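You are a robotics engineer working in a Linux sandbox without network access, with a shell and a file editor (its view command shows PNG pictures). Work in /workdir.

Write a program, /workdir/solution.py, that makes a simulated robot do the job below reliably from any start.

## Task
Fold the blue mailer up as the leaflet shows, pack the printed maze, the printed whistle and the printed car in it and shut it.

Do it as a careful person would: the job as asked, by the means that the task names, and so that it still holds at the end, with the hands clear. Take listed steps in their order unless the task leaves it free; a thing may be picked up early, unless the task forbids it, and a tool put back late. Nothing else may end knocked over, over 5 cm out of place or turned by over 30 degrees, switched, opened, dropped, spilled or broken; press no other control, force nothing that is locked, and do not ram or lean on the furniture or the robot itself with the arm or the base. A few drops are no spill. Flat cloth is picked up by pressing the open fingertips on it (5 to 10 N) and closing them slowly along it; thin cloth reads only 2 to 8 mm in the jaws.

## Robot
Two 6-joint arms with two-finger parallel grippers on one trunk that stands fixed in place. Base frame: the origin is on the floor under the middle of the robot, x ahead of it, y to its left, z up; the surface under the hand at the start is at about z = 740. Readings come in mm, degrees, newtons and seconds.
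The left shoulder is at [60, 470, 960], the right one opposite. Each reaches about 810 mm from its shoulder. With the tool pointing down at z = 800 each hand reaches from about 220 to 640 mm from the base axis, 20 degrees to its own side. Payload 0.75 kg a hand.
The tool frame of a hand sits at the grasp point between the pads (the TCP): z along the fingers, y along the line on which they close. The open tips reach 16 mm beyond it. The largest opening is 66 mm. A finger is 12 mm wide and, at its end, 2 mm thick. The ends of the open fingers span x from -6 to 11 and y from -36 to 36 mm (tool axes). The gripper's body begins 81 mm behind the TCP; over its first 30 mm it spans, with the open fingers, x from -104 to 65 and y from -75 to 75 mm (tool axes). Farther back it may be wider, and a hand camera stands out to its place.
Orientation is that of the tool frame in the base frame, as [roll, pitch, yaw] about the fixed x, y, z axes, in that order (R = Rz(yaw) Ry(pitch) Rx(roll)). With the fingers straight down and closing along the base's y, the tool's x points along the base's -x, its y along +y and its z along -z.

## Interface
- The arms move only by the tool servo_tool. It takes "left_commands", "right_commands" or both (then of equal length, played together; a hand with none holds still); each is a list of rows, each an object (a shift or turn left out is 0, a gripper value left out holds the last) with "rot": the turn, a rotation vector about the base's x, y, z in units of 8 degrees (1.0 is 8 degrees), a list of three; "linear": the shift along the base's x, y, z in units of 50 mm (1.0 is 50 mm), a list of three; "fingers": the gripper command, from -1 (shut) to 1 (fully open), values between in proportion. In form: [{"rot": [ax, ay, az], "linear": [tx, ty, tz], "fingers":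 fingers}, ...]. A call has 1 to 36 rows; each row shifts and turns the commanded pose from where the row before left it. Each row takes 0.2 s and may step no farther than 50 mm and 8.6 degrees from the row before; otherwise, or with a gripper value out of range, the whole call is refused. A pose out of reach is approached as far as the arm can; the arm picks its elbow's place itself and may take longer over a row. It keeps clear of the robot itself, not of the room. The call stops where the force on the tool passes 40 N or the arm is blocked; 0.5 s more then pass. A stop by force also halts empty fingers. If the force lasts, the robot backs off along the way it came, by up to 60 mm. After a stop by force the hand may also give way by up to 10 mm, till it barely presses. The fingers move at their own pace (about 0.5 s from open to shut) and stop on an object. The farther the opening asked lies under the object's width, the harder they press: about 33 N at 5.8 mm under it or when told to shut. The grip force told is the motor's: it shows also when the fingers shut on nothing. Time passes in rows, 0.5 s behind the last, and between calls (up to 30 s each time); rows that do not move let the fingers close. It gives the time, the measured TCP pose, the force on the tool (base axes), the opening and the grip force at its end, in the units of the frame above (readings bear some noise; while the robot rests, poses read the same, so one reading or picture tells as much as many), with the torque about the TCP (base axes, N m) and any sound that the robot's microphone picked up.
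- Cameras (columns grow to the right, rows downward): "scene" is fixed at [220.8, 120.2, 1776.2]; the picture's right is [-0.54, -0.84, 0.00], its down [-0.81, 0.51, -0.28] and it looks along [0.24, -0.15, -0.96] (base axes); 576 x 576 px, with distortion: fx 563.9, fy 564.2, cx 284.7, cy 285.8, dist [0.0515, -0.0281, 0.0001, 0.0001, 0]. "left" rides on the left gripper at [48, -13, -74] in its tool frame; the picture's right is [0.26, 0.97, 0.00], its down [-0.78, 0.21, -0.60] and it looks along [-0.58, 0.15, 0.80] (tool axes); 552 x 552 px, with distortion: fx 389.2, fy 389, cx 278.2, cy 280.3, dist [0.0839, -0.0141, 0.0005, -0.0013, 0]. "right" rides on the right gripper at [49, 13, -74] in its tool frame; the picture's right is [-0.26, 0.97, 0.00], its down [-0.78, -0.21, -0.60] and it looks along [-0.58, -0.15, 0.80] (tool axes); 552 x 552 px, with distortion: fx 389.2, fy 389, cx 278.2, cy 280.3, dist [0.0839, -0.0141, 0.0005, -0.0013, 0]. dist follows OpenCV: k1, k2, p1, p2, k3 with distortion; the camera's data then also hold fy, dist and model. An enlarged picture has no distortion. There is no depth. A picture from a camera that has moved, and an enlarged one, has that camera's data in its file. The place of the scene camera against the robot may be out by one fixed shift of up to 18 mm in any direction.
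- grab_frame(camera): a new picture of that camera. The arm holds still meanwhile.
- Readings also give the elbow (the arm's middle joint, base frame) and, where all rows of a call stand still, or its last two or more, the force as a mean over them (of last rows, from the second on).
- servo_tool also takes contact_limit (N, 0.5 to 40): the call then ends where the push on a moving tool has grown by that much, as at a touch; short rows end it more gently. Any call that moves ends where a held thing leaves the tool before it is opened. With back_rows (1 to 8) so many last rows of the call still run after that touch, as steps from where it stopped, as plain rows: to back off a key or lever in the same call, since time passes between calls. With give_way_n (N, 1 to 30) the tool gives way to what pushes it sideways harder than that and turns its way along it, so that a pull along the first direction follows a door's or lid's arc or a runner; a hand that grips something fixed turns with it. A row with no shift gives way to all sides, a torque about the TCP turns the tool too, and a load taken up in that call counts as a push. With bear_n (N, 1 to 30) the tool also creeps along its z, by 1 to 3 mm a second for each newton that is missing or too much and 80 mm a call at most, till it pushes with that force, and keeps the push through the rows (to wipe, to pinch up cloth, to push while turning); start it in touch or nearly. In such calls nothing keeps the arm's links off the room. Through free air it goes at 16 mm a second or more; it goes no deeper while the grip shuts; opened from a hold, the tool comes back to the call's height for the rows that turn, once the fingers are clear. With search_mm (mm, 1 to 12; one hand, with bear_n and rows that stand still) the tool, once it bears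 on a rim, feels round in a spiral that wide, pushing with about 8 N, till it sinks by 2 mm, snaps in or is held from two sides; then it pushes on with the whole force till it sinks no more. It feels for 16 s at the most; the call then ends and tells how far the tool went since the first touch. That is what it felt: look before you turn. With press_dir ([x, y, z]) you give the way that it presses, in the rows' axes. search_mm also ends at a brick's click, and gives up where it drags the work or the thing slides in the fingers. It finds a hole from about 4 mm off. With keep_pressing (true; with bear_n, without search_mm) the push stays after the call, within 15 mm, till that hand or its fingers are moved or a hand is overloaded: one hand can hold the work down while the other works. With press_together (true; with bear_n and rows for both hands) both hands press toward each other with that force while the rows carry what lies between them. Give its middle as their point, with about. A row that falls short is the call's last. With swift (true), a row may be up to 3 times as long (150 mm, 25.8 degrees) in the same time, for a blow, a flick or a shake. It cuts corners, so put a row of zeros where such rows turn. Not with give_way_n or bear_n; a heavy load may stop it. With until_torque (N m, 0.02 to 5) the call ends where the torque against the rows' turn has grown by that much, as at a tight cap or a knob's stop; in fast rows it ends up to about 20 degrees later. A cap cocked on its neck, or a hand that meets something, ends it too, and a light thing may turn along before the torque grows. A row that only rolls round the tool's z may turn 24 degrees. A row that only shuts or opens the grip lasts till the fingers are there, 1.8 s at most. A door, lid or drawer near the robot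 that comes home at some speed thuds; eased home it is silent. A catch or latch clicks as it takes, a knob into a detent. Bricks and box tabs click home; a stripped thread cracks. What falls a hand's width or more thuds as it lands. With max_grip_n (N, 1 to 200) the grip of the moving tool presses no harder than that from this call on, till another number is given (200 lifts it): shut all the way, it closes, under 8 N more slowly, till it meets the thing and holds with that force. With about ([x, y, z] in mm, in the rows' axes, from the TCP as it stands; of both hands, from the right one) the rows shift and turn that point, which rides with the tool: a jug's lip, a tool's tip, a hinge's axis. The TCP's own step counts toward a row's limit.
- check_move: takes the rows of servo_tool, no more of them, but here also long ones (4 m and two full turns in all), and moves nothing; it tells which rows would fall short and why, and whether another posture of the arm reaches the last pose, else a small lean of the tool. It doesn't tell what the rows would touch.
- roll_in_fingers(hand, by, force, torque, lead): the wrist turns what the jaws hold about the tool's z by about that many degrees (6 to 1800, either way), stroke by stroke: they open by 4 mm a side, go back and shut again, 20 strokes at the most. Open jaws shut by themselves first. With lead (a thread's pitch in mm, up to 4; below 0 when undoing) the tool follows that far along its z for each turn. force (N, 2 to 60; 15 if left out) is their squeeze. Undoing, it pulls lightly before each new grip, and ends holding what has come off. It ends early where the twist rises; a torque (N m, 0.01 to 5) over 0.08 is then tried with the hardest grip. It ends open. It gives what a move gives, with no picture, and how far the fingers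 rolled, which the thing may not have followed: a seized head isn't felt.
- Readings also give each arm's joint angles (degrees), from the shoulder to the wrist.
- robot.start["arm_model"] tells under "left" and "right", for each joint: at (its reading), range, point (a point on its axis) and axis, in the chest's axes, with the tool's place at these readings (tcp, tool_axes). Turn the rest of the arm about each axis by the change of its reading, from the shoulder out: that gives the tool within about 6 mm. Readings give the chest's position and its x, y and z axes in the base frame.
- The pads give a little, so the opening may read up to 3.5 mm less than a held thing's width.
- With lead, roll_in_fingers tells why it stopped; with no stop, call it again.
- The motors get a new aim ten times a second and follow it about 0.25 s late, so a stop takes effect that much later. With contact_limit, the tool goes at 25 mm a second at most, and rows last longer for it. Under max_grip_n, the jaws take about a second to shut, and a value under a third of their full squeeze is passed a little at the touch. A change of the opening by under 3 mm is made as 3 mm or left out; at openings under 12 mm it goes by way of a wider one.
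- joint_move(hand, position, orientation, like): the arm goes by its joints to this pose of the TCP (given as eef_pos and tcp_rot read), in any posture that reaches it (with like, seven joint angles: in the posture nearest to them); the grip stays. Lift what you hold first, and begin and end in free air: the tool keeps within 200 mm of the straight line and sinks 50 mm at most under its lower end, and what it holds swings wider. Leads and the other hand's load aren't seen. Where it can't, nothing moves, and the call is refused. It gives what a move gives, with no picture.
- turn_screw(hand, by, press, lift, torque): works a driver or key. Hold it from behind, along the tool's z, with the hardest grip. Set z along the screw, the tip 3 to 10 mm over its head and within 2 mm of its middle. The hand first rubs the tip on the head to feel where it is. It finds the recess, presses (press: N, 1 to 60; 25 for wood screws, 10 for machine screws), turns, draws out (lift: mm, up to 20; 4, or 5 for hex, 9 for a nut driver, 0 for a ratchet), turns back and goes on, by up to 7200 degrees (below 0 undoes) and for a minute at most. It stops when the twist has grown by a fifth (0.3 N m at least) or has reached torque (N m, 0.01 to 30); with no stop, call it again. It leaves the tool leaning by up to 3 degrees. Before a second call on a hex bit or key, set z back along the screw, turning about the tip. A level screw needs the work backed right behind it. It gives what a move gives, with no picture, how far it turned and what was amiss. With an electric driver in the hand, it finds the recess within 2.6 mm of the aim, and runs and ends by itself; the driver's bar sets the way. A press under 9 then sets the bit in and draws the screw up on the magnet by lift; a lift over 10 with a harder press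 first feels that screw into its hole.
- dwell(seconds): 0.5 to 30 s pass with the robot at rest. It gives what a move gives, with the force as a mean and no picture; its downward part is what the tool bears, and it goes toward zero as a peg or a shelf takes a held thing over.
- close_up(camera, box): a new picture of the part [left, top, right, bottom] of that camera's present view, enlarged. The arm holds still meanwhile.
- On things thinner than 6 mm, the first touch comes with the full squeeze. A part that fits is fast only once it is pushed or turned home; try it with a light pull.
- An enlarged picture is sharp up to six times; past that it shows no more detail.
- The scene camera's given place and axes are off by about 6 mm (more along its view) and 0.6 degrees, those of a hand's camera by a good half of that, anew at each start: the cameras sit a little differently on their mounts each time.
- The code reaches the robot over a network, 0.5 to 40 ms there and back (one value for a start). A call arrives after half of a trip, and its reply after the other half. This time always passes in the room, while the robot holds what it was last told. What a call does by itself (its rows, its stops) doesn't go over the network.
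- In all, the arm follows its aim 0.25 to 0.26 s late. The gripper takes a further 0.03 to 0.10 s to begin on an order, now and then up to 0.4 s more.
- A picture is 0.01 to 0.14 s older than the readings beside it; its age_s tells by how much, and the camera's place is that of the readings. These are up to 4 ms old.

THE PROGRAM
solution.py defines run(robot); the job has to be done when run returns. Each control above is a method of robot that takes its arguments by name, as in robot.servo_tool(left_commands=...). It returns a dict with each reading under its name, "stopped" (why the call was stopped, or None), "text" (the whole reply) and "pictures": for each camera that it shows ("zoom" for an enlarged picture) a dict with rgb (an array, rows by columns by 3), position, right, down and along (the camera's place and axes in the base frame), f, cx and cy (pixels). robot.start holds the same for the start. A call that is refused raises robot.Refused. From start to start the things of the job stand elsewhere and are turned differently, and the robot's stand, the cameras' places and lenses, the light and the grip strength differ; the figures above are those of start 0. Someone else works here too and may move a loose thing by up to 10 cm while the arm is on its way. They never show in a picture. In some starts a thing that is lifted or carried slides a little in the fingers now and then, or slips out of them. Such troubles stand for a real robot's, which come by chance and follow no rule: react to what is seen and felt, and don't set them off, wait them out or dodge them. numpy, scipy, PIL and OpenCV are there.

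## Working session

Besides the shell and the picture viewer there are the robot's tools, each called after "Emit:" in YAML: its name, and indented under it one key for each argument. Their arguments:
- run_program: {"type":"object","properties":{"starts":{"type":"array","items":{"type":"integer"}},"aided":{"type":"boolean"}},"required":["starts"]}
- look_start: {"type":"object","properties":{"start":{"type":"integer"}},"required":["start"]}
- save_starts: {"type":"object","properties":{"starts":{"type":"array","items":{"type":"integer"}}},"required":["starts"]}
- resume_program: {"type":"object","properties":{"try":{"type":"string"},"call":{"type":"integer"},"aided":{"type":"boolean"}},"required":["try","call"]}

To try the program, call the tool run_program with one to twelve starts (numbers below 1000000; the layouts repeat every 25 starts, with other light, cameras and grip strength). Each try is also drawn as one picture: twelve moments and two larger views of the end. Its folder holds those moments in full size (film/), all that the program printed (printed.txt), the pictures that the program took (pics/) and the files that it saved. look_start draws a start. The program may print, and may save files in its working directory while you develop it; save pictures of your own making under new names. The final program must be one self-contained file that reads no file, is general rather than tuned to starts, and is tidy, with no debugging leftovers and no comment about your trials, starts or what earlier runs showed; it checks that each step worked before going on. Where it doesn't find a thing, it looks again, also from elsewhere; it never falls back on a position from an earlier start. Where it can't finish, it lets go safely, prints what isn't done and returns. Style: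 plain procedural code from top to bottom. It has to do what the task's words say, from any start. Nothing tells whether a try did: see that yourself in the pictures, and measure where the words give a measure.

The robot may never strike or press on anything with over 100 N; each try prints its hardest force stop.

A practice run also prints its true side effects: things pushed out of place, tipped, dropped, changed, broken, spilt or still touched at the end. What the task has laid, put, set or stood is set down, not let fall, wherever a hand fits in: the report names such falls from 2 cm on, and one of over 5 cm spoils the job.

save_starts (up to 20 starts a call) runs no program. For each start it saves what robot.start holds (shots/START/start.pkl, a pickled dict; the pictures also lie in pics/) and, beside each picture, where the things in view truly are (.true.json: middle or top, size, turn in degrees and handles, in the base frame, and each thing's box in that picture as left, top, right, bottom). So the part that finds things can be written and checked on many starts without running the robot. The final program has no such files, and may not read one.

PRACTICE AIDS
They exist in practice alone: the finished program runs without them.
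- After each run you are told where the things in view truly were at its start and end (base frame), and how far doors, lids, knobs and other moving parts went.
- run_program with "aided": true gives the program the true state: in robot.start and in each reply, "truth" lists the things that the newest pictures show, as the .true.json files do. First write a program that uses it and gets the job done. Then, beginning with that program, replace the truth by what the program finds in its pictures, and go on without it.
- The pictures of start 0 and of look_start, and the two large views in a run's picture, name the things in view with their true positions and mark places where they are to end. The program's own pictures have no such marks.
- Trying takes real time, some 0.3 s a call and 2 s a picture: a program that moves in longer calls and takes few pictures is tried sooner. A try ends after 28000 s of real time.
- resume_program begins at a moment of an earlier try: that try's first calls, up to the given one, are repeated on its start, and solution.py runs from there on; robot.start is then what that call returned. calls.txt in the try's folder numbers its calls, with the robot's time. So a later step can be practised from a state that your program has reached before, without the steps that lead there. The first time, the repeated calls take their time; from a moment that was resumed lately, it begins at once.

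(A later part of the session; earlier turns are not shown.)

```bash
cd /workdir && cat src/4_fold.py
```

```text
# ---------------------------------------------------------------- holding and sliding the mailer

# Where a hand presses the mailer on the table: place, leaning, jaws, force. The open ones straddle the front wall.
HOLDS = {
    'lid': ((190, 68, CARD), (36, 5, 90), 0, 20),
    'floor': ((-28, 45, CARD), (28, 0, 90), 0, 18),
    'inner wall': ((0, 205, CARD), (15, 0, 180), 0, 15),
    'mid floor': ((0, 32, CARD), (32, 5, -20), 0, 25),
    'outer wall': ((30, 150, CARD), (30, 0, 180), 0, 24),
    'tray': ((-62, 45, CARD), (8, -5, 102), OPEN, 24),
    'under tuck': ((-74, 20, CARD), (8, -1, 90), OPEN, 22),
    'wall top': ((-10, 90, HEIGHT + 4), (55, 0, 180), 0, 14),
}
LID_JAWS = 44


def in_base(hand, direction):
    """A direction in a hand's own box coordinates, in the base frame."""
    return S.box[:3, :3] @ np.multiply(direction, [1, SIDE[hand], 1])


def touching(tips, width):
    """The pose raised so that the lowest corner of the fingertips is at the height their middle had."""
    return up(tips, 5.5 * abs(tips[2, 0]) + (width / 2 + 1) * abs(tips[2, 1]))


def settle(hand, direction):
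    """Take the place where the hand came to rest along a direction as its goal; return how far short that is."""
    short = np.clip(held_back(hand, direction), -5, 7)
    S.goal[hand] = shift(-short * direction) @ S.goal[hand]
    return short


def bear_down(hand, tips, force):
    go(hand, [up(tips, 10)])
    go(hand, [tips], 4)
    stay(hand, push=-10 * Z)
    settle(hand, -Z)
    stay(hand, push=-force * Z)


def let_go():
    if S.holder:
        hand = S.holder
        retreat(hand)
        park(hand)


def hold(hand, name):
    """Press the mailer down with one hand, and see with the other that it has stayed where it was."""
    if (S.holder, S.hold) == (hand, name):
        return
    if S.holder == hand:
        retreat(hand)
    let_go()
    park(OTHER[hand])
    place, leaning, width, force = HOLDS[name]
    tips = touching(at(hand, place, leaning), width)
    entry = [up(tips, 80)]
    if name == 'under tuck':
        entry.insert(0, shift(in_base(hand, (-26, 0, 25))) @ entry[0])
    fly(hand, entry[0], width)
    S.holder, S.hold = hand, name
    go(hand, entry)
    bear_down(hand, tips, force)
    before = S.box
    look(OTHER[hand])
    if not is_at(before, 12, 4):
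        raise Setback('the mailer has moved')


def is_at(goal, distance=8, angle=2.5):
    return all(np.less(gap(S.box, goal), (distance, angle)))


def drag_way(hand, spots, goal):
    """Fingertip poses that take one of the spots along as the mailer slides to the goal."""
    for out in (20, 35):
        for u, w in spots:
            way = [touching(pose(tilt(hand, out, 0, 180), apply(blend(S.box, goal, share), [u, SIDE[hand] * w, CARD])), 0)
                   for share in np.linspace(0, 1, 9)]
            if all(reachable(hand, up(tips, height), 6) and 252 < tips[0, 3] < 520 for tips in way for height in (0, 60)):
                return way
    return None


def drag(goal, spots):
    """Slide the mailer toward the goal with a fingertip of each hand pressed on it."""
    let_go()
    for share in (1, 0.5, 0.25):
        ways = {hand: drag_way(hand, spots, blend(S.box, goal, share)) for hand in SIDE}
        if all(ways.values()) and all(a[1, 3] - b[1, 3] > 135 for a, b in zip(ways['left'], ways['right'])):
            break
    else:
        raise Setback('no spots to drag the mailer by')
    for hand, way in ways.items():
        fly(hand, up(way[0], 60), 0)
    pushes = {}
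    for hand, way in ways.items():
        bear_down(hand, way[0], 7)
        ways[hand] = straight_way(S.goal[hand], [up(tips, S.goal[hand][2, 3] - tips[2, 3]) for tips in way[1:]], 8)
        pushes[hand] = -7 * Z + 5 * unit(way[-1][:3, 3] - way[0][:3, 3])
    S.box = blend(S.box, goal, share)
    for hand in SIDE:
        S.trail[hand] = [up(S.goal[hand], 60)]
    play(ways, pushes=pushes)
    play({hand: straight_way(S.goal[hand], [up(S.goal[hand], 8), up(S.goal[hand], 60)], 12) for hand in SIDE})
    for hand in SIDE:
        S.trail[hand] = []
    park('left')


def pull(goal):
    """Slide the mailer to the goal by its standing front wall."""
    let_go()
    park('left')
    start, tips = S.box, S.box @ panel_frame('front') @ pose(axes(U + 0.2 * V, -V), [-WALL_U - HEIGHT + 16, -42, 0])
    fly('right', back(tips, 60), 40)
    go('right', [tips], 10)
    stay('right', 4, jaws=0)
    S.box = goal
    go('right', [blend(start, goal, share) @ inv(start) @ tips for share in np.linspace(0, 1, 7)[1:]], 8)
    stay('right', 3, jaws=40)
    go('right', [back(S.goal['right'], 60)])


def slide(goal):
    if S.angles['front'] > 70:
        pull(goal)
    else:
        on_lid = [(90, 115), (180, 100), (90, 70)] if S.angles['back'] < 5 else []
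        drag(goal, on_lid + [(-10, 140), (-10, 200)])
    look('right')


# ---------------------------------------------------------------- the folds
# A crease keeps about 0.6 of the angle that it is bent to, so each fold goes well past its aim and waits there.

def pry(hand, hinge, outward, length, leaning, top, force):
    """Tip a flap up off the table by pushing a fingertip on its cut edge; the other hand leans against the push."""
    outward, root = in_base(hand, outward), at(hand, hinge, leaning)

    def edge(radius, angle=0, height=0):
        return finger_at(shift(radius * (cos(angle) * outward + sin(angle) * Z) + height * Z) @ root, outward)

    def toward_hinge(tips):
        return force * unit(root[:3, 3] - finger_at(tips, -outward)[:3, 3])

    fly(hand, edge(length + 8, 0, 45), OPEN)
    go(hand, [edge(length + 7, 0, 8)], 12)
    go(hand, [edge(length + 7)], 3)
    stay(hand, push=-7 * Z)
    root = up(root, settle(hand, -Z))
    go(hand, [edge(length - 3)], 2, push=-2 * Z)
    length += settle(hand, -outward) - 4
    holder, weight = S.holder, HOLDS[S.hold][3] * Z
    play({hand: [edge(length)] * 2, holder: [S.goal[holder]] * 2},
         pushes={hand: -0.7 * force * outward - 2 * Z, holder: 0.35 * force * outward - weight})
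    go(hand, [edge(length, angle, 0.5) for angle in sweep(0, top, 5.5)], 9, push=toward_hinge)
    dwell(6)
    play({hand: [edge(length + 3, top)], holder: [S.goal[holder]]}, pushes={holder: -weight})
    go(hand, [edge(length + 17, top), edge(length + 30, top, 30)], 8)


def pry_wing():
    hold('left', 'lid')
    pry('right', (195, WING_W, 0), V, 56.5, (8, 0, 180), 42, 10)
    S.angles['right wing'] = 17


def behind_lid(angle, w, radius=130, slope=25, offset=0):
    """The open right hand from the side, its lower finger on the outer face of the back wall and lid."""
    def along(a):
        return cos(a) * U + sin(a) * Z

    rolled = min(angle, 92)
    z = cos(slope) * V - sin(slope) * Z
    y = unit(along(rolled + 90) - z * (along(rolled + 90) @ z))
    x = np.cross(y, z) * -np.sign(np.cross(y, z) @ along(rolled))
    finger = np.array([WALL_U, -w, CARD / 2]) + radius * along(angle) + (offset - 2) * along(angle + 90)
    return S.box @ pose(axes(z, x), finger + OPEN / 2 * y)


def lift_lid():
    """Reach under the raised wing and bend the back wall half way up, so that the lid clears the leaflet."""
    hold('left', 'floor')
    fly('right', behind_lid(0, 165, slope=33, offset=50), OPEN)
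    go('right', [behind_lid(0, 160, slope=33, offset=10)], 12)
    go('right', [behind_lid(angle, w, slope=slope, offset=offset) for angle, w, slope, offset in (
        (0, 135, 33, 8), (0, 115, 33, 7), (4, 105, 33, 0), (8, 95, 33, -3), (14, 85, 28, -6))], 4)
    go('right', [behind_lid(angle, 75) for angle in sweep(14, 90, 5)], 10)
    dwell(15)
    go('right', [behind_lid(angle, 75) for angle in (75, 60, 45)] + [behind_lid(43, 180)], 12)
    S.angles['back'] = 45


def next_peak(name, first, aim):
    """How far to bend a crease: first at the first go, and then farther by what it has stayed short of the aim."""
    S.peaks[name] = first if name not in S.peaks else S.peaks[name] + np.clip((aim - S.angles[name]) / 0.9, 0, 6)
    return S.peaks[name]


def fold_back():
    hold('left', 'inner wall')
    start, peak = S.angles['back'] - 8, next_peak('back', 148, 88)

    def place(angle, w=72):
        return behind_lid(angle, w, np.interp(angle, [50, 100], [130, 88]))

    fly('right', up(place(start, 190), 50), OPEN)
    go('right', [place(start, 180), place(start)], 12)
    go('right', [place(angle) for angle in sweep(start, peak, 5)], 12)
    dwell(25)
    go('right', [behind_lid(angle, 74, 88) for angle in sweep(peak, 82, 14)] + [behind_lid(82, 190, 88)], 12)
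    S.angles['back'] = 88


def pry_front():
    hold('left', 'mid floor')
    pry('right', (-WALL_U, 40, 0), -U, HEIGHT, (0, 9, 90), 42, 9)
    S.angles['front'] = 15


def before_front(angle, w, yaw, width, steepest, away=0):
    """The right hand astride the front wall, its near finger on the outer face just under the edge."""
    lean = np.interp(angle, [30, 100], [10, steepest])
    along, inward = -cos(angle) * U + sin(angle) * Z, sin(angle) * U + cos(angle) * Z
    overlap = -sin(lean + 6) * U + cos(lean + 6) * Z if angle < 84 - lean else along
    finger = np.array([-WALL_U - away, w, CARD / 2]) + HEIGHT * along - CARD / 2 * inward - 14 * overlap
    tips = pose(turn(-lean * V) @ tilt('right', 0, 0, yaw), [finger[0], -w, max(finger[2], 6)])
    return S.box @ finger_at(tips, -U, width)


def bend_front(peak, seconds, rest, **grip):
    start = S.angles['front']
    fly('right', up(before_front(start, away=12, **grip), 55), grip['width'])
    go('right', [before_front(start, away=12, **grip)], 10)
    for first, last in ((start, (start + peak) / 2), ((start + peak) / 2, peak)):
        inward = in_base('right', (sin((first + last) / 2), 0, cos((first + last) / 2)))
        go('right', [before_front(angle, **grip) for angle in sweep(first, last, 5)], 6, push=2.5 * inward)
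    if peak > 135:
        stay('right', push=-10 * Z)  # the ears now lie on the side walls and have to give
    dwell(seconds)
    go('right', [before_front(angle, **grip) for angle in sweep(peak, rest - 11, 6)], 8)
    go('right', [up(before_front(rest - 13, **grip), 55)], 12)
    S.angles['front'] = rest


def lift_front():
    hold('left', 'mid floor')
    bend_front(90, 1, 43, w=52, yaw=90, width=OPEN, steepest=15)


def fold_front():
    hold('left', 'outer wall')
    bend_front(next_peak('front', 150, 89), 25, 88, w=20, yaw=109, width=40, steepest=25)


def fold_ear(hand, end):
    """Sweep an ear in with the shut fingers, low down so that its wall is not tipped back."""
    hold(OTHER[hand], 'outer wall' if hand == 'right' else 'tray')
    name, e = f'{hand} {end} ear', 1 if end == 'back' else -1

    def place(angle, height, away=0):
        if end == 'back':
            leaning = (50, np.interp(angle, [20, 130], [-10, 10]), np.interp(angle, [100, 135], [20, 0]))
        else:
            leaning = (50, np.interp(angle, [110, 150], [10, 3]), 160)
        along, outward = np.array([-e * sin(angle), cos(angle), 0]), np.array([e * cos(angle), sin(angle), 0])
        return at(hand, np.array([e * WALL_U, EAR_W, height]) + 43 * along + (5 + away) * outward, leaning)

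    start, peak = S.angles[name] - 6, min(next_peak(name, 148, 88), 156)
    fly(hand, up(back(place(start, 19, 12), 70), 10), 0)
    go(hand, [place(start, 19, 12)], 12)
    go(hand, [place(angle, np.interp(angle, [60, 148], [19, 17])) for angle in sweep(start, peak, 11)], 6)
    dwell(15)
    go(hand, [place(angle, 17) for angle in sweep(peak, 82, 16)], 8)
    go(hand, [back(place(82, 19, 3), 90)])
    S.angles[name] = 88


def straighten(end):
    """Nudge the front or back wall upright again; folding its ears leaves it leaning out."""
    hold('right', 'tray')
    if end == 'back':
        start, finish = (at('left', (u, 118, 125), (75, -10, 110)) for u in (108, 56))
    else:
        start, finish = (at('left', (u, 62, 45), (10, 20, 150)) for u in (-86, -62))
    fly('left', back(start, 50), 0)
    go('left', [start], 12)
    go('left', [finish], 8 if end == 'back' else 4)
    go('left', [blend(finish, start, 0.6), back(blend(finish, start, 0.6), 60)], 12)
    S.angles[end] = 88


def flatten_wing(hand):
    """Bend a lid wing back out of the way of the side wall that has to pass it."""
    hold(OTHER[hand], 'tray')
    name = hand + ' wing'
    peak = S.peaks['flat wing'] = S.peaks.get('flat wing', -21) - 6

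    def place(angle, away=0):
        point = apply(panel_frame(name, {name: angle}), [LID_U + 55, SIDE[hand] * (WING_W + 44), 5 + away])
        return at(hand, point * [1, SIDE[hand], 1], (75, 15, 110))

    start = place(S.angles[name], 15)
    fly(hand, back(start, 50), 0)
    go(hand, [start], 12)
    go(hand, [place(angle) for angle in sweep(S.angles[name], peak, 8)], 6)
    dwell(8)
    go(hand, [place(0, 12), back(place(0, 12), 60)], 10)
    S.angles[name] = 0


def pry_side(hand):
    hold(OTHER[hand], 'tray')
    pry(hand, (-18, WALL_W + 65.2, 0), V, 70.9, (8, 0, 180), 40, 9)
    S.angles[hand + ' inner'] = 17


def lift_side(hand):
    """Slide the lower finger under the raised inner wall to the outer wall, and bend that half way up."""
    hold(OTHER[hand], 'tray')

    def hook(w, z, slope=35):
        return finger_at(at(hand, (-10, WALL_W + w, z), (90 - slope, 0, 180)), -Z)

    def lifting(angle):
        return hook(57 * cos(angle) + 2.5 * sin(angle), CARD / 2 + 57 * sin(angle) - 2.5 * cos(angle),
                    np.interp(angle, [18, 90], [35, 50]))

    fly(hand, hook(170, 45, 45), OPEN)
    go(hand, [hook(155, 12)], 8)
    go(hand, [hook(w, z) for w, z in ((142, 7), (125, 6), (95, 8), (80, 10), (68, 14), (58, 18))], 4)
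    for first, last in ((20, 55), (55, 90)):
        inward = in_base(hand, (0, -sin((first + last) / 2), cos((first + last) / 2)))
        go(hand, [lifting(angle) for angle in sweep(first, last, 5)], 6, push=2 * inward)
    dwell(15)
    go(hand, [lifting(angle) for angle in sweep(90, 48, 6)], 8)
    go(hand, [back(lifting(48), 90)])
    S.angles[hand + ' outer'] = 50


def roll_side(hand):
    """Push the side up and curl its inner wall over the ears with the inner finger, then pinch the double wall."""
    hold(OTHER[hand], 'tray')
    inward = in_base(hand, -V)

    def inner_finger(w, z, out, width=OPEN):
        yaw = -np.interp(w, [0, 70], [0, 19])
        return finger_at(at(hand, (-10, WALL_W + w, z), (out, 0, yaw)), inward, width)

    def curling(angle, radius):
        return -3 - radius * sin(angle), 66.7 + radius * cos(angle)

    fly(hand, inner_finger(105, 130, 8), OPEN)
    go(hand, [inner_finger(100, 88, 10)], 12)
    go(hand, [inner_finger(w, z, 12) for w, z in ((78, 86), (50, 92), (25, 100), (0, 104))]
       + [inner_finger(*curling(angle, 38 + angle / 9), 12 - angle / 22) for angle in range(15, 91, 15)], 6)
    S.angles.update({hand + ' outer': 52, hand + ' top': 54, hand + ' inner': 35})  # as it would spring back
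    for angle, width in ((105, 56), (120, 50), (135, 42), (150, 32)):
        w, z = curling(angle, 48)
        go(hand, [inner_finger(w - 2, z, 8, width)], 4, width)
    shut = any(pinch_side(hand, force) for force in (13, 13, 18, 10))
    if shut:
        S.angles.update({hand + ' outer': 90, hand + ' top': 82, hand + ' inner': 98})
        seat_tabs(hand)
    else:
        stay(hand, 3, jaws=OPEN, max_grip_n=200)
        go(hand, [at(hand, (-10, 90, 127), (0, 0, 0))])


def pinch_side(hand, force):
    """Pinch the double wall lightly and draw the hand up: that lifts the tabs over the floor to their slots."""
    def pinching(width, z):
        return at(hand, (-10, 90 - (width - 9) / 2, z), (width / 6, 0, 0))

    go(hand, [pinching(30, 15)], 5, 30)
    go(hand, [pinching(22, 15)] * 3, 5, 0, max_grip_n=force)
    go(hand, [pinching(19, 21), pinching(9, 34)], 2)
    stay(hand)
    return opening(hand) < 12


def seat_tabs(hand):
    """Slide the pinching fingers down the double wall: that draws the tabs into their slots."""
    stay(hand, 3, jaws=0, max_grip_n=22)
    go(hand, [at(hand, (-10, 90, 17), (1.5, 0, 0))], 3, push=-12 * Z)
    stay(hand, 3, jaws=33, max_grip_n=200)
    go(hand, [at(hand, (-10, 90, 127), (0, 0, 0))])


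def latch_side(hand, pinch_first):
    """Press on the top of a double wall so that its tabs click home."""
    hold(OTHER[hand], 'tray')
    if pinch_first:
        fly(hand, at(hand, (-10, 90, 127), (0, 0, 0)), 33)
        go(hand, [at(hand, (-10, 90, 34), (1.5, 0, 0))], 12)
        seat_tabs(hand)
    tips = touching(at(hand, (-10, 89, HEIGHT + 4), (55, 5, 5)), 0)
    fly(hand, up(tips, 45), 0)
    bear_down(hand, tips, 15)
    retreat(hand)


def fold_tuck():
    """Pinch the tuck flap from the side and roll the hand."""
    hold('left', 'under tuck')

    def grip(angle):
        return S.box @ panel_frame('tuck', {'tuck': angle}) @ pose(axes(V, U), [TUCK_U + 38, -57, 0])

    start, peak = S.angles['tuck'], min(next_peak('tuck', 115, 62), 125)
    fly('right', back(grip(start), 60), 40)
    go('right', [grip(start)], 10)
    stay('right', 4, jaws=0)
    go('right', [grip(angle) for angle in sweep(start, peak, 6)], 25)
    dwell(3)
    go('right', [grip(angle) for angle in sweep(peak, 0.55 * peak, 6)], 25)
    stay('right', 3, jaws=40)
    go('right', [back(grip(0.55 * peak), 60)])
    S.angles['tuck'] = 0.55 * peak


def fold_wing(hand):
    hold(OTHER[hand], 'under tuck')
    name = hand + ' wing'

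    def place(angle, away=0):
        point = apply(panel_frame(name, {name: angle}), [LID_U + 50, SIDE[hand] * (WING_W + 44), -5 - away])
        return at(hand, point * [1, SIDE[hand], 1], (70, np.interp(angle, [0, 160], [10, 25]), 0))

    start, peak = S.angles[name] - 15, min(next_peak(name, 160, 94), 168)
    fly(hand, back(place(start, 5), 70), 0)
    go(hand, [place(start, 5)], 12)
    go(hand, [place(angle) for angle in sweep(start, peak, 8)], 7)
    dwell(15)
    go(hand, [place(angle) for angle in sweep(peak, 85, 12)], 9)
    go(hand, [back(place(85), 70)])
    S.angles[name] = 94


def over_lid(angle, radius, near, finger):
    """The right hand with its near or far finger at an angle and radius from the lid's hinge."""
    hinge = apply(panel_frame('back'), LID_U * U)
    tips = at('right', hinge + radius * np.array([-sin(angle), 0, cos(angle)]), (15, near, 96))
    return finger_at(tips, in_base('right', finger * U), LID_JAWS)


def close_lid():
    """Take the corner of lid and tuck between the fingers, which keeps the tuck bent, and swing it into the box."""
    hold('left', 'wall top')

    def guiding(angle):
        return over_lid(angle, 107, np.interp(angle, [21, 87], [0, 25]), -1)

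    start = S.angles['back'] + S.angles['lid'] - 67
    fly('right', up(guiding(start), 65), LID_JAWS)
    go('right', [up(guiding(start), 30)], 12)
    go('right', [guiding(start)] + [guiding(angle) for angle in sweep(start, 86, 4.5)], 5,
       push=in_base('right', (1, 0, -3)))
    press_lid(71)


def pressing_lid(angle):
    return over_lid(angle - 1.5, np.interp(angle, [70, 80, 90], [72, 84, 88]), np.interp(angle, [70, 90], [24, 5]), 1)


def press_lid(start):
    go('right', [pressing_lid(angle) for angle in sweep(start, 90, 3)], 4, push=-3 * Z)
    stay('right', push=-7 * Z)
    dwell(20)
    go('right', [up(pressing_lid(90), 70)], 8)
    S.angles.update(lid=91, tuck=88)
```

```bash
cd /workdir && cat src/5_toys.py src/6_main.py src/harness.py b.sh
```

```text
# ---------------------------------------------------------------- the toys

TOY_WIDTH = {'car': 26, 'whistle': 26, 'maze': 44}  # between the jaws
TOY_SLOT = {'car': (12, -52), 'whistle': (12, 52), 'maze': (12, 0)}  # (u, v) in the box, in the order of packing
WAITING_SPOTS = [(455, 350), (535, 350), (375, 350), (530, 270)]  # on the table, clear of the folding
SURVEY_SPOTS = [(490, 220), (370, 270), (560, 120), (470, 340), (300, 150), (420, 60), (300, -100), (520, -60)]
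PACKING_LEAN = 20


def toy_masks(view):
    """The pixels of each toy, by its colour against that of the wood."""
    red, green, blue = np.moveaxis(np.log(view.rgb + 6), 2, 0)
    wood = (view.tone < 0.1) & (view.rgb[..., 0] > 90)
    greenness, blueness = (channel - red - np.median(np.r_[(channel - red)[wood], [usual] * 500])
                           for channel, usual in ((green, -0.25), (blue, -0.7)))
    lit = view.rgb.max(2) > 30
    return {'car': lit & (greenness < -0.35), 'whistle': lit & (greenness > 0.42) & (green > blue + 0.2),
            'maze': lit & (greenness - blueness > 0.18) & (abs(greenness) < 0.22)}


def toys_in(view):
    """Each toy in view: the point to grip it by, the bearing of its length, and its footprint."""
    grid = np.moveaxis(np.mgrid[150:720, -400:460, 0:1][..., 0], 0, -1) + (TABLE + 11) * Z
    pixels = project(view, grid).astype(np.float32)
    pixels[(grid - view.camera[:3, 3]) @ view.camera[:3, 2] < 40] = -9
    toys = {}
    for name, mask in toy_masks(view).items():
        plan = cv2.remap(mask.astype(np.uint8), pixels[..., 0], pixels[..., 1], cv2.INTER_NEAREST)
        plan = cv2.morphologyEx(cv2.morphologyEx(plan, cv2.MORPH_CLOSE, np.ones((5, 5))), cv2.MORPH_OPEN, np.ones((4, 4)))
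        outlines = [outline for outline in cv2.findContours(plan, cv2.RETR_EXTERNAL, cv2.CHAIN_APPROX_NONE)[0]
                    if 300 < cv2.contourArea(outline) < 4500]
        if not outlines:
            continue
        outline = max(outlines, key=cv2.contourArea)
        points = grid[outline[:, 0, 1], outline[:, 0, 0], :2].astype(np.float32)
        middle, size, heading = cv2.minAreaRect(points)
        heading += 90 * (size[1] > size[0])
        if name == 'whistle':
            depth = cv2.distanceTransform(cv2.drawContours(0 * plan, [outline], 0, 1, -1), cv2.DIST_L2, 5)
            middle = grid[depth > depth.max() - 1.5].mean(0)[:2]
            heading = bearing(points[norm(points - middle, axis=1) > 24].sum(0)
                              - middle * (norm(points - middle, axis=1) > 24).sum())
        toys[name] = SimpleNamespace(place=np.array(middle), heading=heading, outline=points[::3], size=sorted(size))
    return toys


def look_down(spot, distance):
    """Note the toys that the left hand's camera sees from above a spot."""
    tree = obstacles('left')
    for higher in (0, 60, 120, 180):
        for out, near, yaw in ((0, 24, -10), (10, 24, 0), (0, 24, -35), (25, 10, 60), (10, 0, 180)):
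            tips = view_pose('left', np.r_[spot, TABLE], (out, near, yaw), distance + higher)
            if reachable('left', tips, 5) and clearance('left', tips, OPEN, tree) > 20:
                fly('left', tips, OPEN)
                seen = toys_in(hand_view('left'))
                S.toys.update(seen)
                return seen
    return {}


def find_toy(name):
    """See a toy from right above: where it was last seen, or else wherever a search finds it."""
    for spot in ([S.toys[name].place] if name in S.toys else []) + SURVEY_SPOTS:
        distance = 240 if name in S.toys else 400
        for _ in range(4):
            toy = look_down(spot, distance).get(name)
            if toy is None:
                S.toys.pop(name, None)
                break
            if distance < 300 and norm(toy.place - spot) < 20:
                return toy
            spot, distance = toy.place, 240
    raise GiveUp(f'the {name} was not found')


def toy_grip(place, heading, lean, floor=0):
    """The left hand on a toy, jaws across the heading, leaning back along it."""
    rotation = turn(heading * Z) @ tilt('left', 0, lean, 0)
    return back(pose(rotation, np.r_[place, TABLE + floor + 10]), -5 / cos(lean))


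def grips(name, toy, leans, askew):
    """The ways to take a toy, as (heading, lean), that the arm reaches with room to spare; the roomiest first."""
    tree, found = obstacles('left'), []
    others = [other.outline for key, other in S.toys.items() if key != name]
    neighbours = cKDTree(np.concatenate(others + [np.zeros((1, 2))]))
    for heading in [toy.heading + a + b for a in range(0, 360, 90 if name == 'maze' else 180) for b in askew]:
        for lean in leans:
            tips = toy_grip(toy.place, heading, lean)
            fingers = apply(tips, np.outer([-1, 1], (TOY_WIDTH[name] / 2 + 11) * V))[:, :2]
            room = min(neighbours.query(fingers)[0].min() + 2, 16, clearance('left', tips, None, tree, toy.place[0]))
            if room > 6 and all(reachable('left', up(tips, height), 4) for height in (0, 50)):
                found.append((abs(lean) / 20 + abs(inverse('left', tips)[5] + 100) / 100 - room, heading, lean))
    return [(heading, lean) for _, heading, lean in sorted(found)]


def take(name, tips):
    """Grip a toy and lift it just over the others."""
    fly('left', up(tips, 50), TOY_WIDTH[name] + 16, tips[0, 3])
    go('left', [up(tips, 12)], 12)
    go('left', [tips], 4)
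    stay('left', jaws=0)
    stay('left')
    go('left', [up(tips, 32)], 8)
    check_grip(name)


def check_grip(name):
    if opening('left') < 10:
        raise Setback(f'the {name} is not in the fingers')


def set_down(name, tips):
    check_grip(name)
    go('left', [up(tips, 10)], 10)
    go('left', [up(tips, 0.5)], 3)
    S.toys[name].place = tips[:2, 3]
    stay('left', 3, jaws=min(opening('left') + 11, OPEN))


def is_waiting(name):
    """Whether a toy lies clear of the folding, in a way that it can be packed from."""
    toy = S.toys[name]
    return toy.place[1] > (250 if toy.place[0] > 470 else 315) and bool(grips(name, toy, [PACKING_LEAN], [0]))


def set_aside(name):
    """Move a toy to a free waiting spot, turned for packing."""
    toy = find_toy(name)
    if is_waiting(name):
        return
    spots = [spot for spot in WAITING_SPOTS
             if all(norm(other.place - spot) > 68 for key, other in S.toys.items() if key != name)]
    for heading, lean in grips(name, toy, (0, 20, -20, -35, -45), (0, 25, -25, 50, -50) if name == 'whistle' else [0]):
        start = toy_grip(toy.place, heading, lean)
        turns = (25 - toy.heading + np.arange(-720, 721, 90 if name == 'maze' else 180))
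        for spot, twist in ((spot, twist) for spot in spots for twist in sorted(turns, key=abs)[:2]):
            end = toy_grip(spot, heading + twist, lean)
            way = [toy_grip(toy.place + share * (spot - toy.place), heading + share * twist, lean)
                   for share in np.linspace(0, 1, 16)]
            if is_free([up(tips, 32) for tips in way] + [end], toy.place[0]):
                take(name, start)
                go('left', [up(tips, 32) for tips in way[1:]], 20)
                set_down(name, end)
                go('left', [up(end, 55)])
                find_toy(name)
                return
    raise Setback(f'no way to move the {name}')


def is_free(way, far=0):
    """Whether the left hand can follow a way without its wrist winding up or its body meeting anything."""
    tree, rolls = obstacles('left'), [inverse('left', tips)[5] for tips in way]
    return abs(np.diff(rolls)).max() < 90 and all(clearance('left', tips, None, tree, far) > 6 for tips in way)


def is_packed(name):
    if name not in S.toys:
        return False
    outline = apply(inv(S.box), np.c_[S.toys[name].outline, np.full(len(S.toys[name].outline), TABLE)])
    return bool((abs(outline[:, :2]).max(0) < (60, 86)).all())


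def pack(name):
    """Carry a toy low over the table to the tray, lift it over the left wall and set it on the floor."""
    let_go()
    park('right')
    toy = find_toy(name)
    if is_packed(name):
        return
    if not is_waiting(name):
        set_aside(name)
        return
    heading, lean = grips(name, toy, [PACKING_LEAN], [0])[0]
    u, v = TOY_SLOT[name]
    u -= 8 * cos(heading - toy.heading) * (name == 'whistle')
    ahead = bearing(S.box[:2, 0])
    slot = toy_grip(apply(S.box, [u, v, 0])[:2], ahead, lean, CARD + abs(v) / 15)
    slot[:3, :3] = turn(in_base('left', v * 0.27 * U)) @ slot[:3, :3]  # lean away from the near side wall
    over = up(toy_grip(apply(S.box, [0, 0.6 * v, 0])[:2], ahead, lean), HEIGHT + 26)
    beside = toy_grip(apply(S.box, [-10, 165, 0])[:2], ahead, lean)
    start = toy_grip(toy.place, heading, lean)
    take(name, start)
    play({'left': joint_way('left', S.goal['left'], [up(toy_grip((410, 290), ahead + 10, lean), 34)])})
    go('left', [up(beside, 32)], 25)
    check_grip(name)
    go('left', [up(beside, HEIGHT + 26), over], 25)
    entry = back(slot, 65)
    go('left', [entry, back(slot, 10)], 12)
    set_down(name, slot)
    go('left', [entry, up(entry, 45)], 12)
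    find_toy(name)


# ---------------------------------------------------------------- the job

FLAT_PLACE = flat_pose(298, -100, 0)  # the flat blank clears the leaflet here
WORK_PLACE = flat_pose(395, -100, 0)  # here the hands have room in front of the mailer
PACKING_PLACE = flat_pose(395, -15, 0)  # here the left hand reaches into it


def recover():
    """Bring both hands out of the work, empty, to where they rest."""
    for hand in sorted(SIDE, key=lambda hand: hand == S.holder):
        for leave in (lambda: release(hand), lambda: retreat(hand), lambda: park(hand)):
            try:
                leave()
            except Setback:
                continue


def release(hand):
    if S.reading[hand + '_gripper_force'] > 5 and opening(hand) > 1:
        stay(hand, 3, jaws=min(opening(hand) + 20, OPEN), max_grip_n=200)


def attempt(action, *arguments):
    try:
        action(*arguments)
    except Setback:
        recover()


def bring_to(place, distance=8, angle=2.5):
    S.place = place
    for _ in range(5):
        if not is_at(place, distance, angle):
            attempt(slide, place)


def work(what, done, action, hand=None, ranges=None, tries=4):
    """Repeat an action until the pictures show its result. hand looks at the mailer after each go."""
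    for _ in range(tries):
        if done():
            return
        if S.place is not None:
            bring_to(S.place, 14, 4)
        attempt(action)
        if hand:
            attempt(look, hand, ranges)
    if not done():
        raise GiveUp(what)


def bent(name, least):
    return lambda: S.angles[name] >= least


def begin(robot):
    S.robot, S.reading = robot, robot.start
    S.offsets, S.slack, S.drift = ({hand: np.zeros(6) for hand in SIDE} for _ in range(3))
    S.mount = {hand: inv(read_pose(hand)) @ camera_pose(robot.start['pictures'][hand]) for hand in SIDE}
    S.command, S.goal, S.push, S.trail, S.bare_view, S.toys, S.peaks = ({} for _ in range(7))
    S.unsure = set()
    S.angles = dict.fromkeys(NAMES[1:], 0.0)
    S.holder = S.hold = S.place = None
    S.clicks = 0
    for hand in SIDE:
        jump(hand, rest_pose(hand))


def clear_table():
    for name in TOY_WIDTH:
        work(f'the {name} could not be moved out of the way', lambda: name in S.toys and is_waiting(name),
             lambda: set_aside(name), tries=5)
    park('left')


def place_blank():
    look('right')
    bring_to(FLAT_PLACE)


def start_back_wall():
    def action():
        lift_lid() if S.angles['right wing'] > 14 else pry_wing()

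    work('the back wall could not be raised', bent('back', 28), action, 'right',
         {'back': (0, 70), 'right wing': (-5, 45)}, tries=7)
    bring_to(WORK_PLACE)


def raise_back_wall():
    work('the back wall does not stand', bent('back', 84), fold_back, 'right',
         {'back': (30, 110), 'right back ear': (-35, 15), 'left back ear': (-35, 15)})


def raise_front_wall():
    def action():
        lift_front() if S.angles['front'] > 8 else pry_front()

    work('the front wall could not be raised', bent('front', 28), action, 'right', {'front': (0, 70)}, tries=7)
    work('the front wall does not stand', bent('front', 84), fold_front, 'right',
         {'front': (20, 110), 'right front ear': (-35, 15), 'left front ear': (-35, 15)})


def fold_ears(hand):
    for end in ('back', 'front'):
        name = f'{hand} {end} ear'
        work(f'the {name} is not folded in', bent(name, 72), lambda: fold_ear(hand, end), hand,
             {end: (65, 100), name: (-30, 120)})


def side_ranges(hand):
    return {hand + ' outer': (0, 100), hand + ' inner': (-5, 110)}


def side_bend(hand):
    return sum(S.angles[hand + ' ' + part] for part in ('outer', 'top', 'inner'))


def fold_side(hand):
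    def start():
        lift_side(hand) if side_bend(hand) > 12 else pry_side(hand)

    if hand == 'left':
        for end in ('back', 'front'):
            work(f'the {end} wall leans out', bent(end, 84), lambda: straighten(end), hand, {end: (65, 100)})
    else:
        work('the right wing is in the way', lambda: S.angles['right wing'] < 4, lambda: flatten_wing(hand), hand,
             {'right wing': (-25, 30)})
    work(f'the {hand} side could not be raised', bent(hand + ' outer', 30), start, hand, side_ranges(hand), tries=7)
    clicks = S.clicks
    work(f'the {hand} side is not rolled in', bent(hand + ' outer', 80), lambda: roll_side(hand), hand,
         {hand + ' outer': (30, 100)}, tries=1)
    for again in (False, True, True):
        if S.clicks < clicks + 2:
            attempt(latch_side, hand, again)
    if S.clicks == clicks:
        raise GiveUp(f'the tabs of the {hand} side did not click')


def pack_toys():
    bring_to(PACKING_PLACE)
    for name in TOY_SLOT:
        work(f'the {name} is not packed', lambda: is_packed(name), lambda: pack(name), tries=6)
    look('left')


def fold_lid_flaps():
    work('the tuck flap is not folded', bent('tuck', 52), fold_tuck, 'right', {'tuck': (0, 100)})
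    for hand in ('right', 'left'):
        work(f'the {hand} wing is not folded', bent(hand + ' wing', 88), lambda: fold_wing(hand), hand,
             {hand + ' wing': (-10, 120)})


def shut_lid():
    work('the lid is not shut', bent('lid', 86), close_lid, 'right', {'lid': (0, 96), 'tuck': (50, 120)}, tries=1)
    let_go()
    park('right')


STEPS = [calibrate, clear_table, place_blank, start_back_wall, raise_back_wall, raise_front_wall,
         lambda: fold_ears('right'), lambda: fold_ears('left'), lambda: fold_side('left'), lambda: fold_side('right'),
         pack_toys, fold_lid_flaps, shut_lid]


def run(robot):
    begin(robot)
    try:
        for step in STEPS:
            step()
        print('The mailer is folded, packed and shut.')
    except (GiveUp, Setback) as reason:
        recover()
        print('Not done:', reason)


# ======== dev harness
import sys,pickle,copy,time,traceback;sys.path.insert(0,'/workdir')
import dev as _d
np.set_printoptions(precision=1,suppress=True,linewidth=220)
H=SimpleNamespace(n=0,out=None,log=[],snaps={},views=[],shown={},t0=time.time(),near={})
_d.S.update(truth={},n=0)
def say(*a):
    if H.out is None: H.out=open('out.txt','w')
    print(*a,file=H.out,flush=True)
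def _short(n):
    p=n.split()
    if p[0] not in SIDE: return n
    return {'front ear':'earF','back ear':'earB'}.get(' '.join(p[1:]),p[1])+p[0][0].upper()
def _truth():
    if 'blue mailer' not in _d.S['truth']: return None,{}
    A=_d.ang();return _d.box(),{n:A.get(_short(n),0) for n in NAMES[1:]}
_call=call
def call(control,**k):
    o=_call(control,**k);H.n+=1;_d.S['n']=H.n;_d.note(o);B,A=_truth()
    if o.get('heard'): say('   ',H.n,'heard',o['heard'])
    if o.get('stopped'): say('   ',H.n,'STOP',o['stopped'],[f.name for f in traceback.extract_stack() if f.name not in('call','play','go')][-2:])
    hs=[h for h in SIDE if h+'_commands' in k]
    H.log.append(dict(n=H.n,name=control,by=[f.name for f in traceback.extract_stack()[:-1] if f.name not in('call','play','go','stay','<lambda>','wrapped','dwell')][-1],hands=hs,rows=len(k[hs[0]+'_commands']) if hs else 0,B=B,A=A,
        read={a:b for a,b in S.reading.items() if a not in('pictures','truth','arm_model')},goal=dict(S.goal),cmd=dict(S.command),drift=dict(S.drift),off=dict(S.offsets),true={h:true_pose(h) for h in SIDE},box=getattr(S,'box',None),
        toys={a[8:]:(t['centre'],t.get('yaw'),t.get('tilt')) for a,t in _d.S['truth'].items() if a.startswith('printed')},age={a[12:]:H.n-t['n'] for a,t in _d.S['truth'].items()}))
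    return o
_play=play
def play(ways,jaws=None,pushes=None,**k):
    by=[f.name for f in traceback.extract_stack() if f.name not in('play','go','stay')][-1]
    if by!='fly' and hasattr(S,'box'):
        from coll import clear
        F={_short(n):T for n,T in zip(NAMES,panel_frames(S.box,_truth()[1] or S.angles))};bad={}
        for h,w in ways.items():
            for m in range(len(w)-1,-1,-3):
                g=OTHER[h];T=ways[g][min(m,len(ways[g])-1)] if g in ways else S.goal[g]
                if not reachable(h,w[m]): say('    UNREACHABLE',by,h,w[m][:3,3],inverse(h,w[m]));break
                for a,b in clear(h,inverse(h,w[m]),opening(h),inverse(g,T),opening(g),F).items():
                    if b<(8 if 'other' in a or 'trunk' in a else 4): bad[h[0]+'.'+a]=min(b,bad.get(h[0]+'.'+a,99))
        if bad: say('    close',H.n+1,by,' '.join('%s=%.0f'%kv for kv in bad.items()))
    return _play(ways,jaws,pushes,**k)
_track=track
def track(views,ranges):
    before=(S.box,dict(S.angles));t=time.time();ok=_track(views,ranges);B,A=_truth();q=fit_quality(views,S.box,S.angles);txt=''
    H.views.append(dict(n=H.n,ns=[v.n for v in views],before=before,ranges=ranges,cams=[v.camera for v in views],B=B,A=A,after=(S.box,dict(S.angles))))
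    for n in NAMES[1:]:
        a=S.angles[n];b=A.get(n,a)
        if abs(b-H.shown.get(n,0))>1.5 or abs(a-b)>3.5: txt+=' %s=%.0f'%(_short(n),a)+('(%.0f)'%b if abs(a-b)>1.5 else '');H.shown[n]=b
    e=' e%.0f,%.0f,%.1f'%(*(inv(B)@S.box)[:2,3],bearing((inv(B)@S.box)[:2,0])) if B is not None else ''
    say('  ',H.n,'see' if ok else 'LOST','%.2f'%q[0],'%.0f,%.0f,%.1f'%(*S.box[:2,3],bearing(S.box[:2,0]))+e+txt);return ok
_hv=hand_view
def hand_view(h):
    v=_hv(h);v.n=H.n;return v
def _wrap(name,after=None):
    f=globals()[name]
    def wrapped(*a,**k):
        n=H.n
        if after is None: H.snaps['c%d'%n]=_snap();say(n,name,*[x for x in a if isinstance(x,(str,int))])
        try: r=f(*a,**k)
        except Setback as e: say('    SETBACK',H.n,name,e);raise
        if after: after(r,*a)
        return r
    globals()[name]=wrapped
for _n in 'drag pull pry_wing lift_lid fold_back pry_front lift_front fold_front fold_ear straighten flatten_wing pry_side lift_side roll_side latch_side fold_tuck fold_wing close_lid set_aside pack recover'.split(): _wrap(_n)
_wrap('look',lambda *a:0)
_wrap('solve_calibration',lambda r,s:say('  cal misfit %.2f'%r,[len(v) for v in s.values()],*[S.offsets[h] for h in SIDE]))
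def _toy(r,name):
    t=_d.S['truth'].get('printed '+name);say('  ',H.n,name,r.place.round(),'%.0f'%r.heading,np.round(r.size),*([t['centre'],t['yaw'],t.get('tilt')] if t else []))
_wrap('find_toy',_toy)
def _snap():
    return (H.n,dict(copy.deepcopy({k:({a:b for a,b in v.items() if a not in('pictures','truth')} if k=='reading' else v) for k,v in vars(S).items() if k not in('robot','bare_view')}),bare_view=S.bare_view),copy.deepcopy(_d.S['truth']))
def run(robot):
    first,last=RANGE;key=first
    if isinstance(first,str): first,key=first.split(':');first,key=int(first),'c'+key
    if RESUME:
        n,st,tr=pickle.load(open('/workdir/runs/%s/snaps.pkl'%RESUME,'rb'))[key];vars(S).update(dict(push={},unsure=set()));vars(S).update(st);S.robot=robot;H.n=n;_d.S.update(truth=tr,n=n);H.shown=dict(S.angles)
    else: _d.note(robot.start);begin(robot)
    try:
        for i in range(first,last+1):
            H.snaps[i]=_snap()
            say('== step',i,'call',H.n,'t %.0f real %.0f'%(S.reading['clock'],time.time()-H.t0))
            if i<min(last,len(STEPS)): STEPS[i]()
        print('ok')
    except (GiveUp,Setback) as e: say('GIVEUP',e);print('Not done:',e)
    except Exception: say(traceback.format_exc()[-900:]);print('crash')
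    finally:
        pickle.dump(H.snaps,open('snaps.pkl','wb'));pickle.dump(H.log,open('log.pkl','wb'));pickle.dump(H.views,open('views.pkl','wb'))
#!/bin/bash
# b.sh FIRST[:CALL] LAST [RESUME_RUN] [extra.py]: dev build;  b.sh final: final build
cd /workdir; cat src/[1-6]_*.py > solution.py
[ "$1" = final ] && exit
cat src/harness.py $4 >> solution.py; r=$(ls -d runs/${3:-none}* 2>/dev/null | head -1); r=${r#runs/}
f=$1; [[ $f == *:* ]] && f="'$f'"
echo "RANGE=($f,$2);RESUME='$r'" >> solution.py; python3 -m pyflakes solution.py 2>/dev/null | head
[ -n "$r" ] && python3 -c "import pickle;print('$r',{k:v[0] for k,v in pickle.load(open('runs/$r/snaps.pkl','rb')).items() if isinstance(k,int)})"
python3 -c "import solution"
```

```bash
cd /workdir && cat tools/pry.py tools/ev.py tools/dry.py tools/lg.py; ls runs | tail -20
```

```text
"""pry.py RUNS: one line per pry"""
from v import *
inv=np.linalg.inv
for d in sorted(sum((glob.glob('/workdir/runs/%s*'%a) for a in sys.argv[2:]),[])):
    L=pickle.load(open(d+'/log.pkl','rb'));by={l['n']:l for l in L}
    starts=[(int(x.split()[0]),x.split()[1:]) for x in open(d+'/out.txt') if len(x.split())>1 and x.split()[1]==sys.argv[1]]
    for n,w in starts:
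        seq=[l for l in L if l['n']>n and l['by']=='pry'][:8];k=[i for i,l in enumerate(seq) if len(l['hands'])==2][0]
        a,b,c=seq[k-1],seq[k],seq[k+1];h=a['hands'][0];g=P.OTHER[h]
        name={'pry_front':'front','pry_wing':'right wing','pry_side':h+' inner','pry_ear':'right front ear'}[sys.argv[1]]
        T=lambda l,h:(inv(l['box'])@l['true'][h])[:3,3];G=lambda l,h:(inv(l['box'])@l['goal'][h])[:3,3];dB=lambda l:np.r_[(inv(a['B'])@l['B'])[:2,3],P.bearing((inv(a['B'])@l['B'])[:2,0])]
        F=lambda l,h:np.round(l['read'][h+'_ft_force']).astype(int)
        print(d[-7:],n,h[0],'touch',T(a,h),'F',F(a,h),F(b,h),'hold',F(b,g),'dB',dB(b),dB(c),'top d',T(c,h)-G(c,h),'Fh',F(c,g),'%.0f %.0f'%(c['A'][name],by[min(c['n']+4,max(by))]['A'][name]))
"""ev.py RUNGLOB: compact event list per try: repeated actions, stops, setbacks, close calls"""
import sys,glob,re,collections
for d in sorted(sum((glob.glob('/workdir/runs/%s*'%a) for a in sys.argv[1:]),[])):
    L=open(d+'/out.txt').read().splitlines();acts=[];ev=[];close={}
    for l in L:
        m=re.match(r'(\d+) (\w.*)',l)
        if m: acts.append(m.group(2))
        elif 'STOP' in l: ev.append(l.split()[0]+(' slip ' if 'left the tool' in l else ' STOP '+l.split('STOP')[1][:70])+l.split("'")[-2])
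        elif any(k in l for k in('SETBACK','LOST','GIVEUP','UNREACH','Error','File')): ev.append(l.strip()[:110])
        elif l.strip().startswith('close'):
            p=l.split()
            for kv in p[3:]:
                k,v=kv.split('=');k=p[2]+':'+k;close[k]=min(close.get(k,99),int(v))
    c=collections.Counter(acts);steps=[l for l in L if l.startswith('==')]
    print(d.split('/')[-1],steps[-1],[l.strip()[4:15] for l in L if 'misfit' in l],'|',', '.join('%s x%d'%kv for kv in c.items() if kv[1]>1 or kv[0].split()[0] in('straighten','latch_side','recover','flatten_wing')))
    for e in ev: print('    ',e)
    print('     close:',' '.join('%s=%d'%kv for kv in close.items() if kv[1]<2))
"""dry run of all fold actions on a perfect robot: reachability + clearances for box perturbations"""
from v import *
import copy,traceback,time
from coll import clear
S=P.S;np_=np
class R:
    class Refused(Exception): pass
def reading():
    o=dict(S.reading) if hasattr(S,'reading') else {}
    for h in P.SIDE:
        T=P.back(S.goal[h],16);o[h+'_eef_pos']=T[:3,3];o[h+'_tcp_rot']=P.Rotation.from_matrix(T[:3,:3]).as_euler('xyz',degrees=True);o.setdefault(h+'_width',66);o[h+'_gripper_force']=0;o[h+'_ft_force']=np.zeros(3)
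    return o
def call(c,**k):
    S.reading=reading();S.reading['stopped']=None
    for h in P.SIDE:
        for r in k.get(h+'_commands',[]):
            if 'fingers' in r: S.reading[h+'_width']=max(33*(r['fingers']+1),9*('max_grip_n' in k))
    return S.reading
P.call=call;bad={};_play=P.play;CHECK=[True];LOOK=[False];_look=P.look
def play(ways,jaws=None,pushes=None,**k):
    by=[f.name for f in traceback.extract_stack() if f.name not in('play','go','stay')][-1]
    for h,w in ways.items():
        for T in w:
            if not P.reachable(h,T): bad['UNREACH %s %s q%s'%(by,h[0],P.inverse(h,T).round())]=0;break
    if by!='fly' and CHECK[0]:
        F={short(n):T for n,T in zip(P.NAMES,P.panel_frames(S.box,S.angles))}
        for h,w in ways.items():
            for m in range(len(w)-1,-1,-4):
                g=P.OTHER[h];T=ways[g][min(m,len(ways[g])-1)] if g in ways else S.goal[g]
                for a,b in clear(h,P.inverse(h,w[m]),P.opening(h),P.inverse(g,T),P.opening(g),{}).items():
                    if b<8: bad[h[0]+'.'+a]=min(b,bad.get(h[0]+'.'+a,99))
    return _play(ways,jaws,pushes,**k)
P.play=play
def look(h,r=None):
    if LOOK[0]:
        for T in P.choose_views(h,list(r or {}),300): P.fly(h,T,66)
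P.look=look
def reset(snap):
    vars(S).clear();vars(S).update(copy.deepcopy(snap));S.offsets={h:np.zeros(6) for h in P.SIDE};S.goal={h:P.rest_pose(h) for h in P.SIDE};S.command={h:P.back(S.goal[h],16) for h in P.SIDE}
    S.trail={h:[] for h in P.SIDE};S.holder=S.hold=None;S.peaks={};S.push={};S.unsure=set();S.angles=dict.fromkeys(P.NAMES[1:],0.);S.reading=reading()
def seq():
    F,W,K=P.FLAT_PLACE,P.WORK_PLACE,P.PACKING_PLACE
    return [(F,'pry_wing'),(F,'lift_lid'),(F,'drag',W,[(-10,140),(-10,200)]),(W,'fold_back'),(W,'pry_front'),(W,'lift_front'),(W,'fold_front'),(W,'pull',W),(W,'fold_ear','right','back'),(W,'fold_ear','right','front'),(W,'fold_ear','left','back'),(W,'fold_ear','left','front'),
     (W,'straighten','back'),(W,'straighten','front'),(W,'pry_side','left'),(W,'lift_side','left'),(W,'roll_side','left'),(W,'latch_side','left',True),(W,'flatten_wing','right'),(W,'pry_side','right'),(W,'lift_side','right'),(W,'roll_side','right'),(W,'latch_side','right',True),
     (W,'pull',K),(K,'pull',K),(K,'fold_tuck'),(K,'fold_wing','right'),(K,'fold_wing','left'),(K,'close_lid')]
def dry(snap,d,only=None):
    reset(snap)
    for place,name,*a in seq():
        S.box=place@P.flat_pose(*d,0);bad.clear()
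        if S.holder and name!='close_lid': S.holder=S.hold=None;S.goal={h:P.rest_pose(h) for h in P.SIDE}
        try: getattr(P,name)(*a)
        except P.Setback as e:
            bad['SETBACK %s in %s'%(e,[f.name for f in traceback.extract_tb(e.__traceback__)][1:-1])]=0;S.holder=None;S.goal={h:P.rest_pose(h) for h in P.SIDE}
        if bad and (not only or name in only): print(d,name,*[x for x in a if isinstance(x,str)],' '.join('%s=%.0f'%kv for kv in bad.items()))
if __name__=='__main__':
    snap=pickle.load(open(rundir(sys.argv[1])+'/snaps.pkl','rb'));snap=snap[max(k for k in snap if isinstance(k,int))][1]
    for d in eval(sys.argv[2]): dry(snap,d,sys.argv[3:])
"""lg.py RUN a b names...: truth angles, forces and tracking per call"""
from v import *
r,a,b=sys.argv[1],int(sys.argv[2]),int(sys.argv[3]);inv=np.linalg.inv
for l in log(r):
    if a<=l['n']<=b and l['name']!='grab_frame':
        A={short(k):v for k,v in l['A'].items()};s='%d %s %s r%d'%(l['n'],l['by'][:11],''.join(h[0] for h in l['hands']),l['rows'])
        if l['B'] is not None: s+=' B%.0f,%.0f,%.1f'%(*l['B'][:2,3],P.bearing(l['B'][:2,0]))
        for h in (l['hands'] or []):
            if l['by']=='fly': continue
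            T=inv(l['box'])@l['true'][h];G=inv(l['box'])@l['goal'][h];s+=' %s%s d%s F%s w%.0f'%(h[0],T[:3,3].round().astype(int),(T-G)[:3,3],np.round(l['read'][h+'_ft_force']).astype(int),l['read'][h+'_width'])
        print(s,*['%s=%.0f'%(k,A[k]) for k in sys.argv[4:]])
068_start3
069_start3
070_start3
071_start3
072_start3
073_start3
074_start3
075_start3
076_start0
076_start1
076_start2
076_start4
077_start10
077_start11
077_start12
077_start5
077_start6
077_start7
077_start8
077_start9
```

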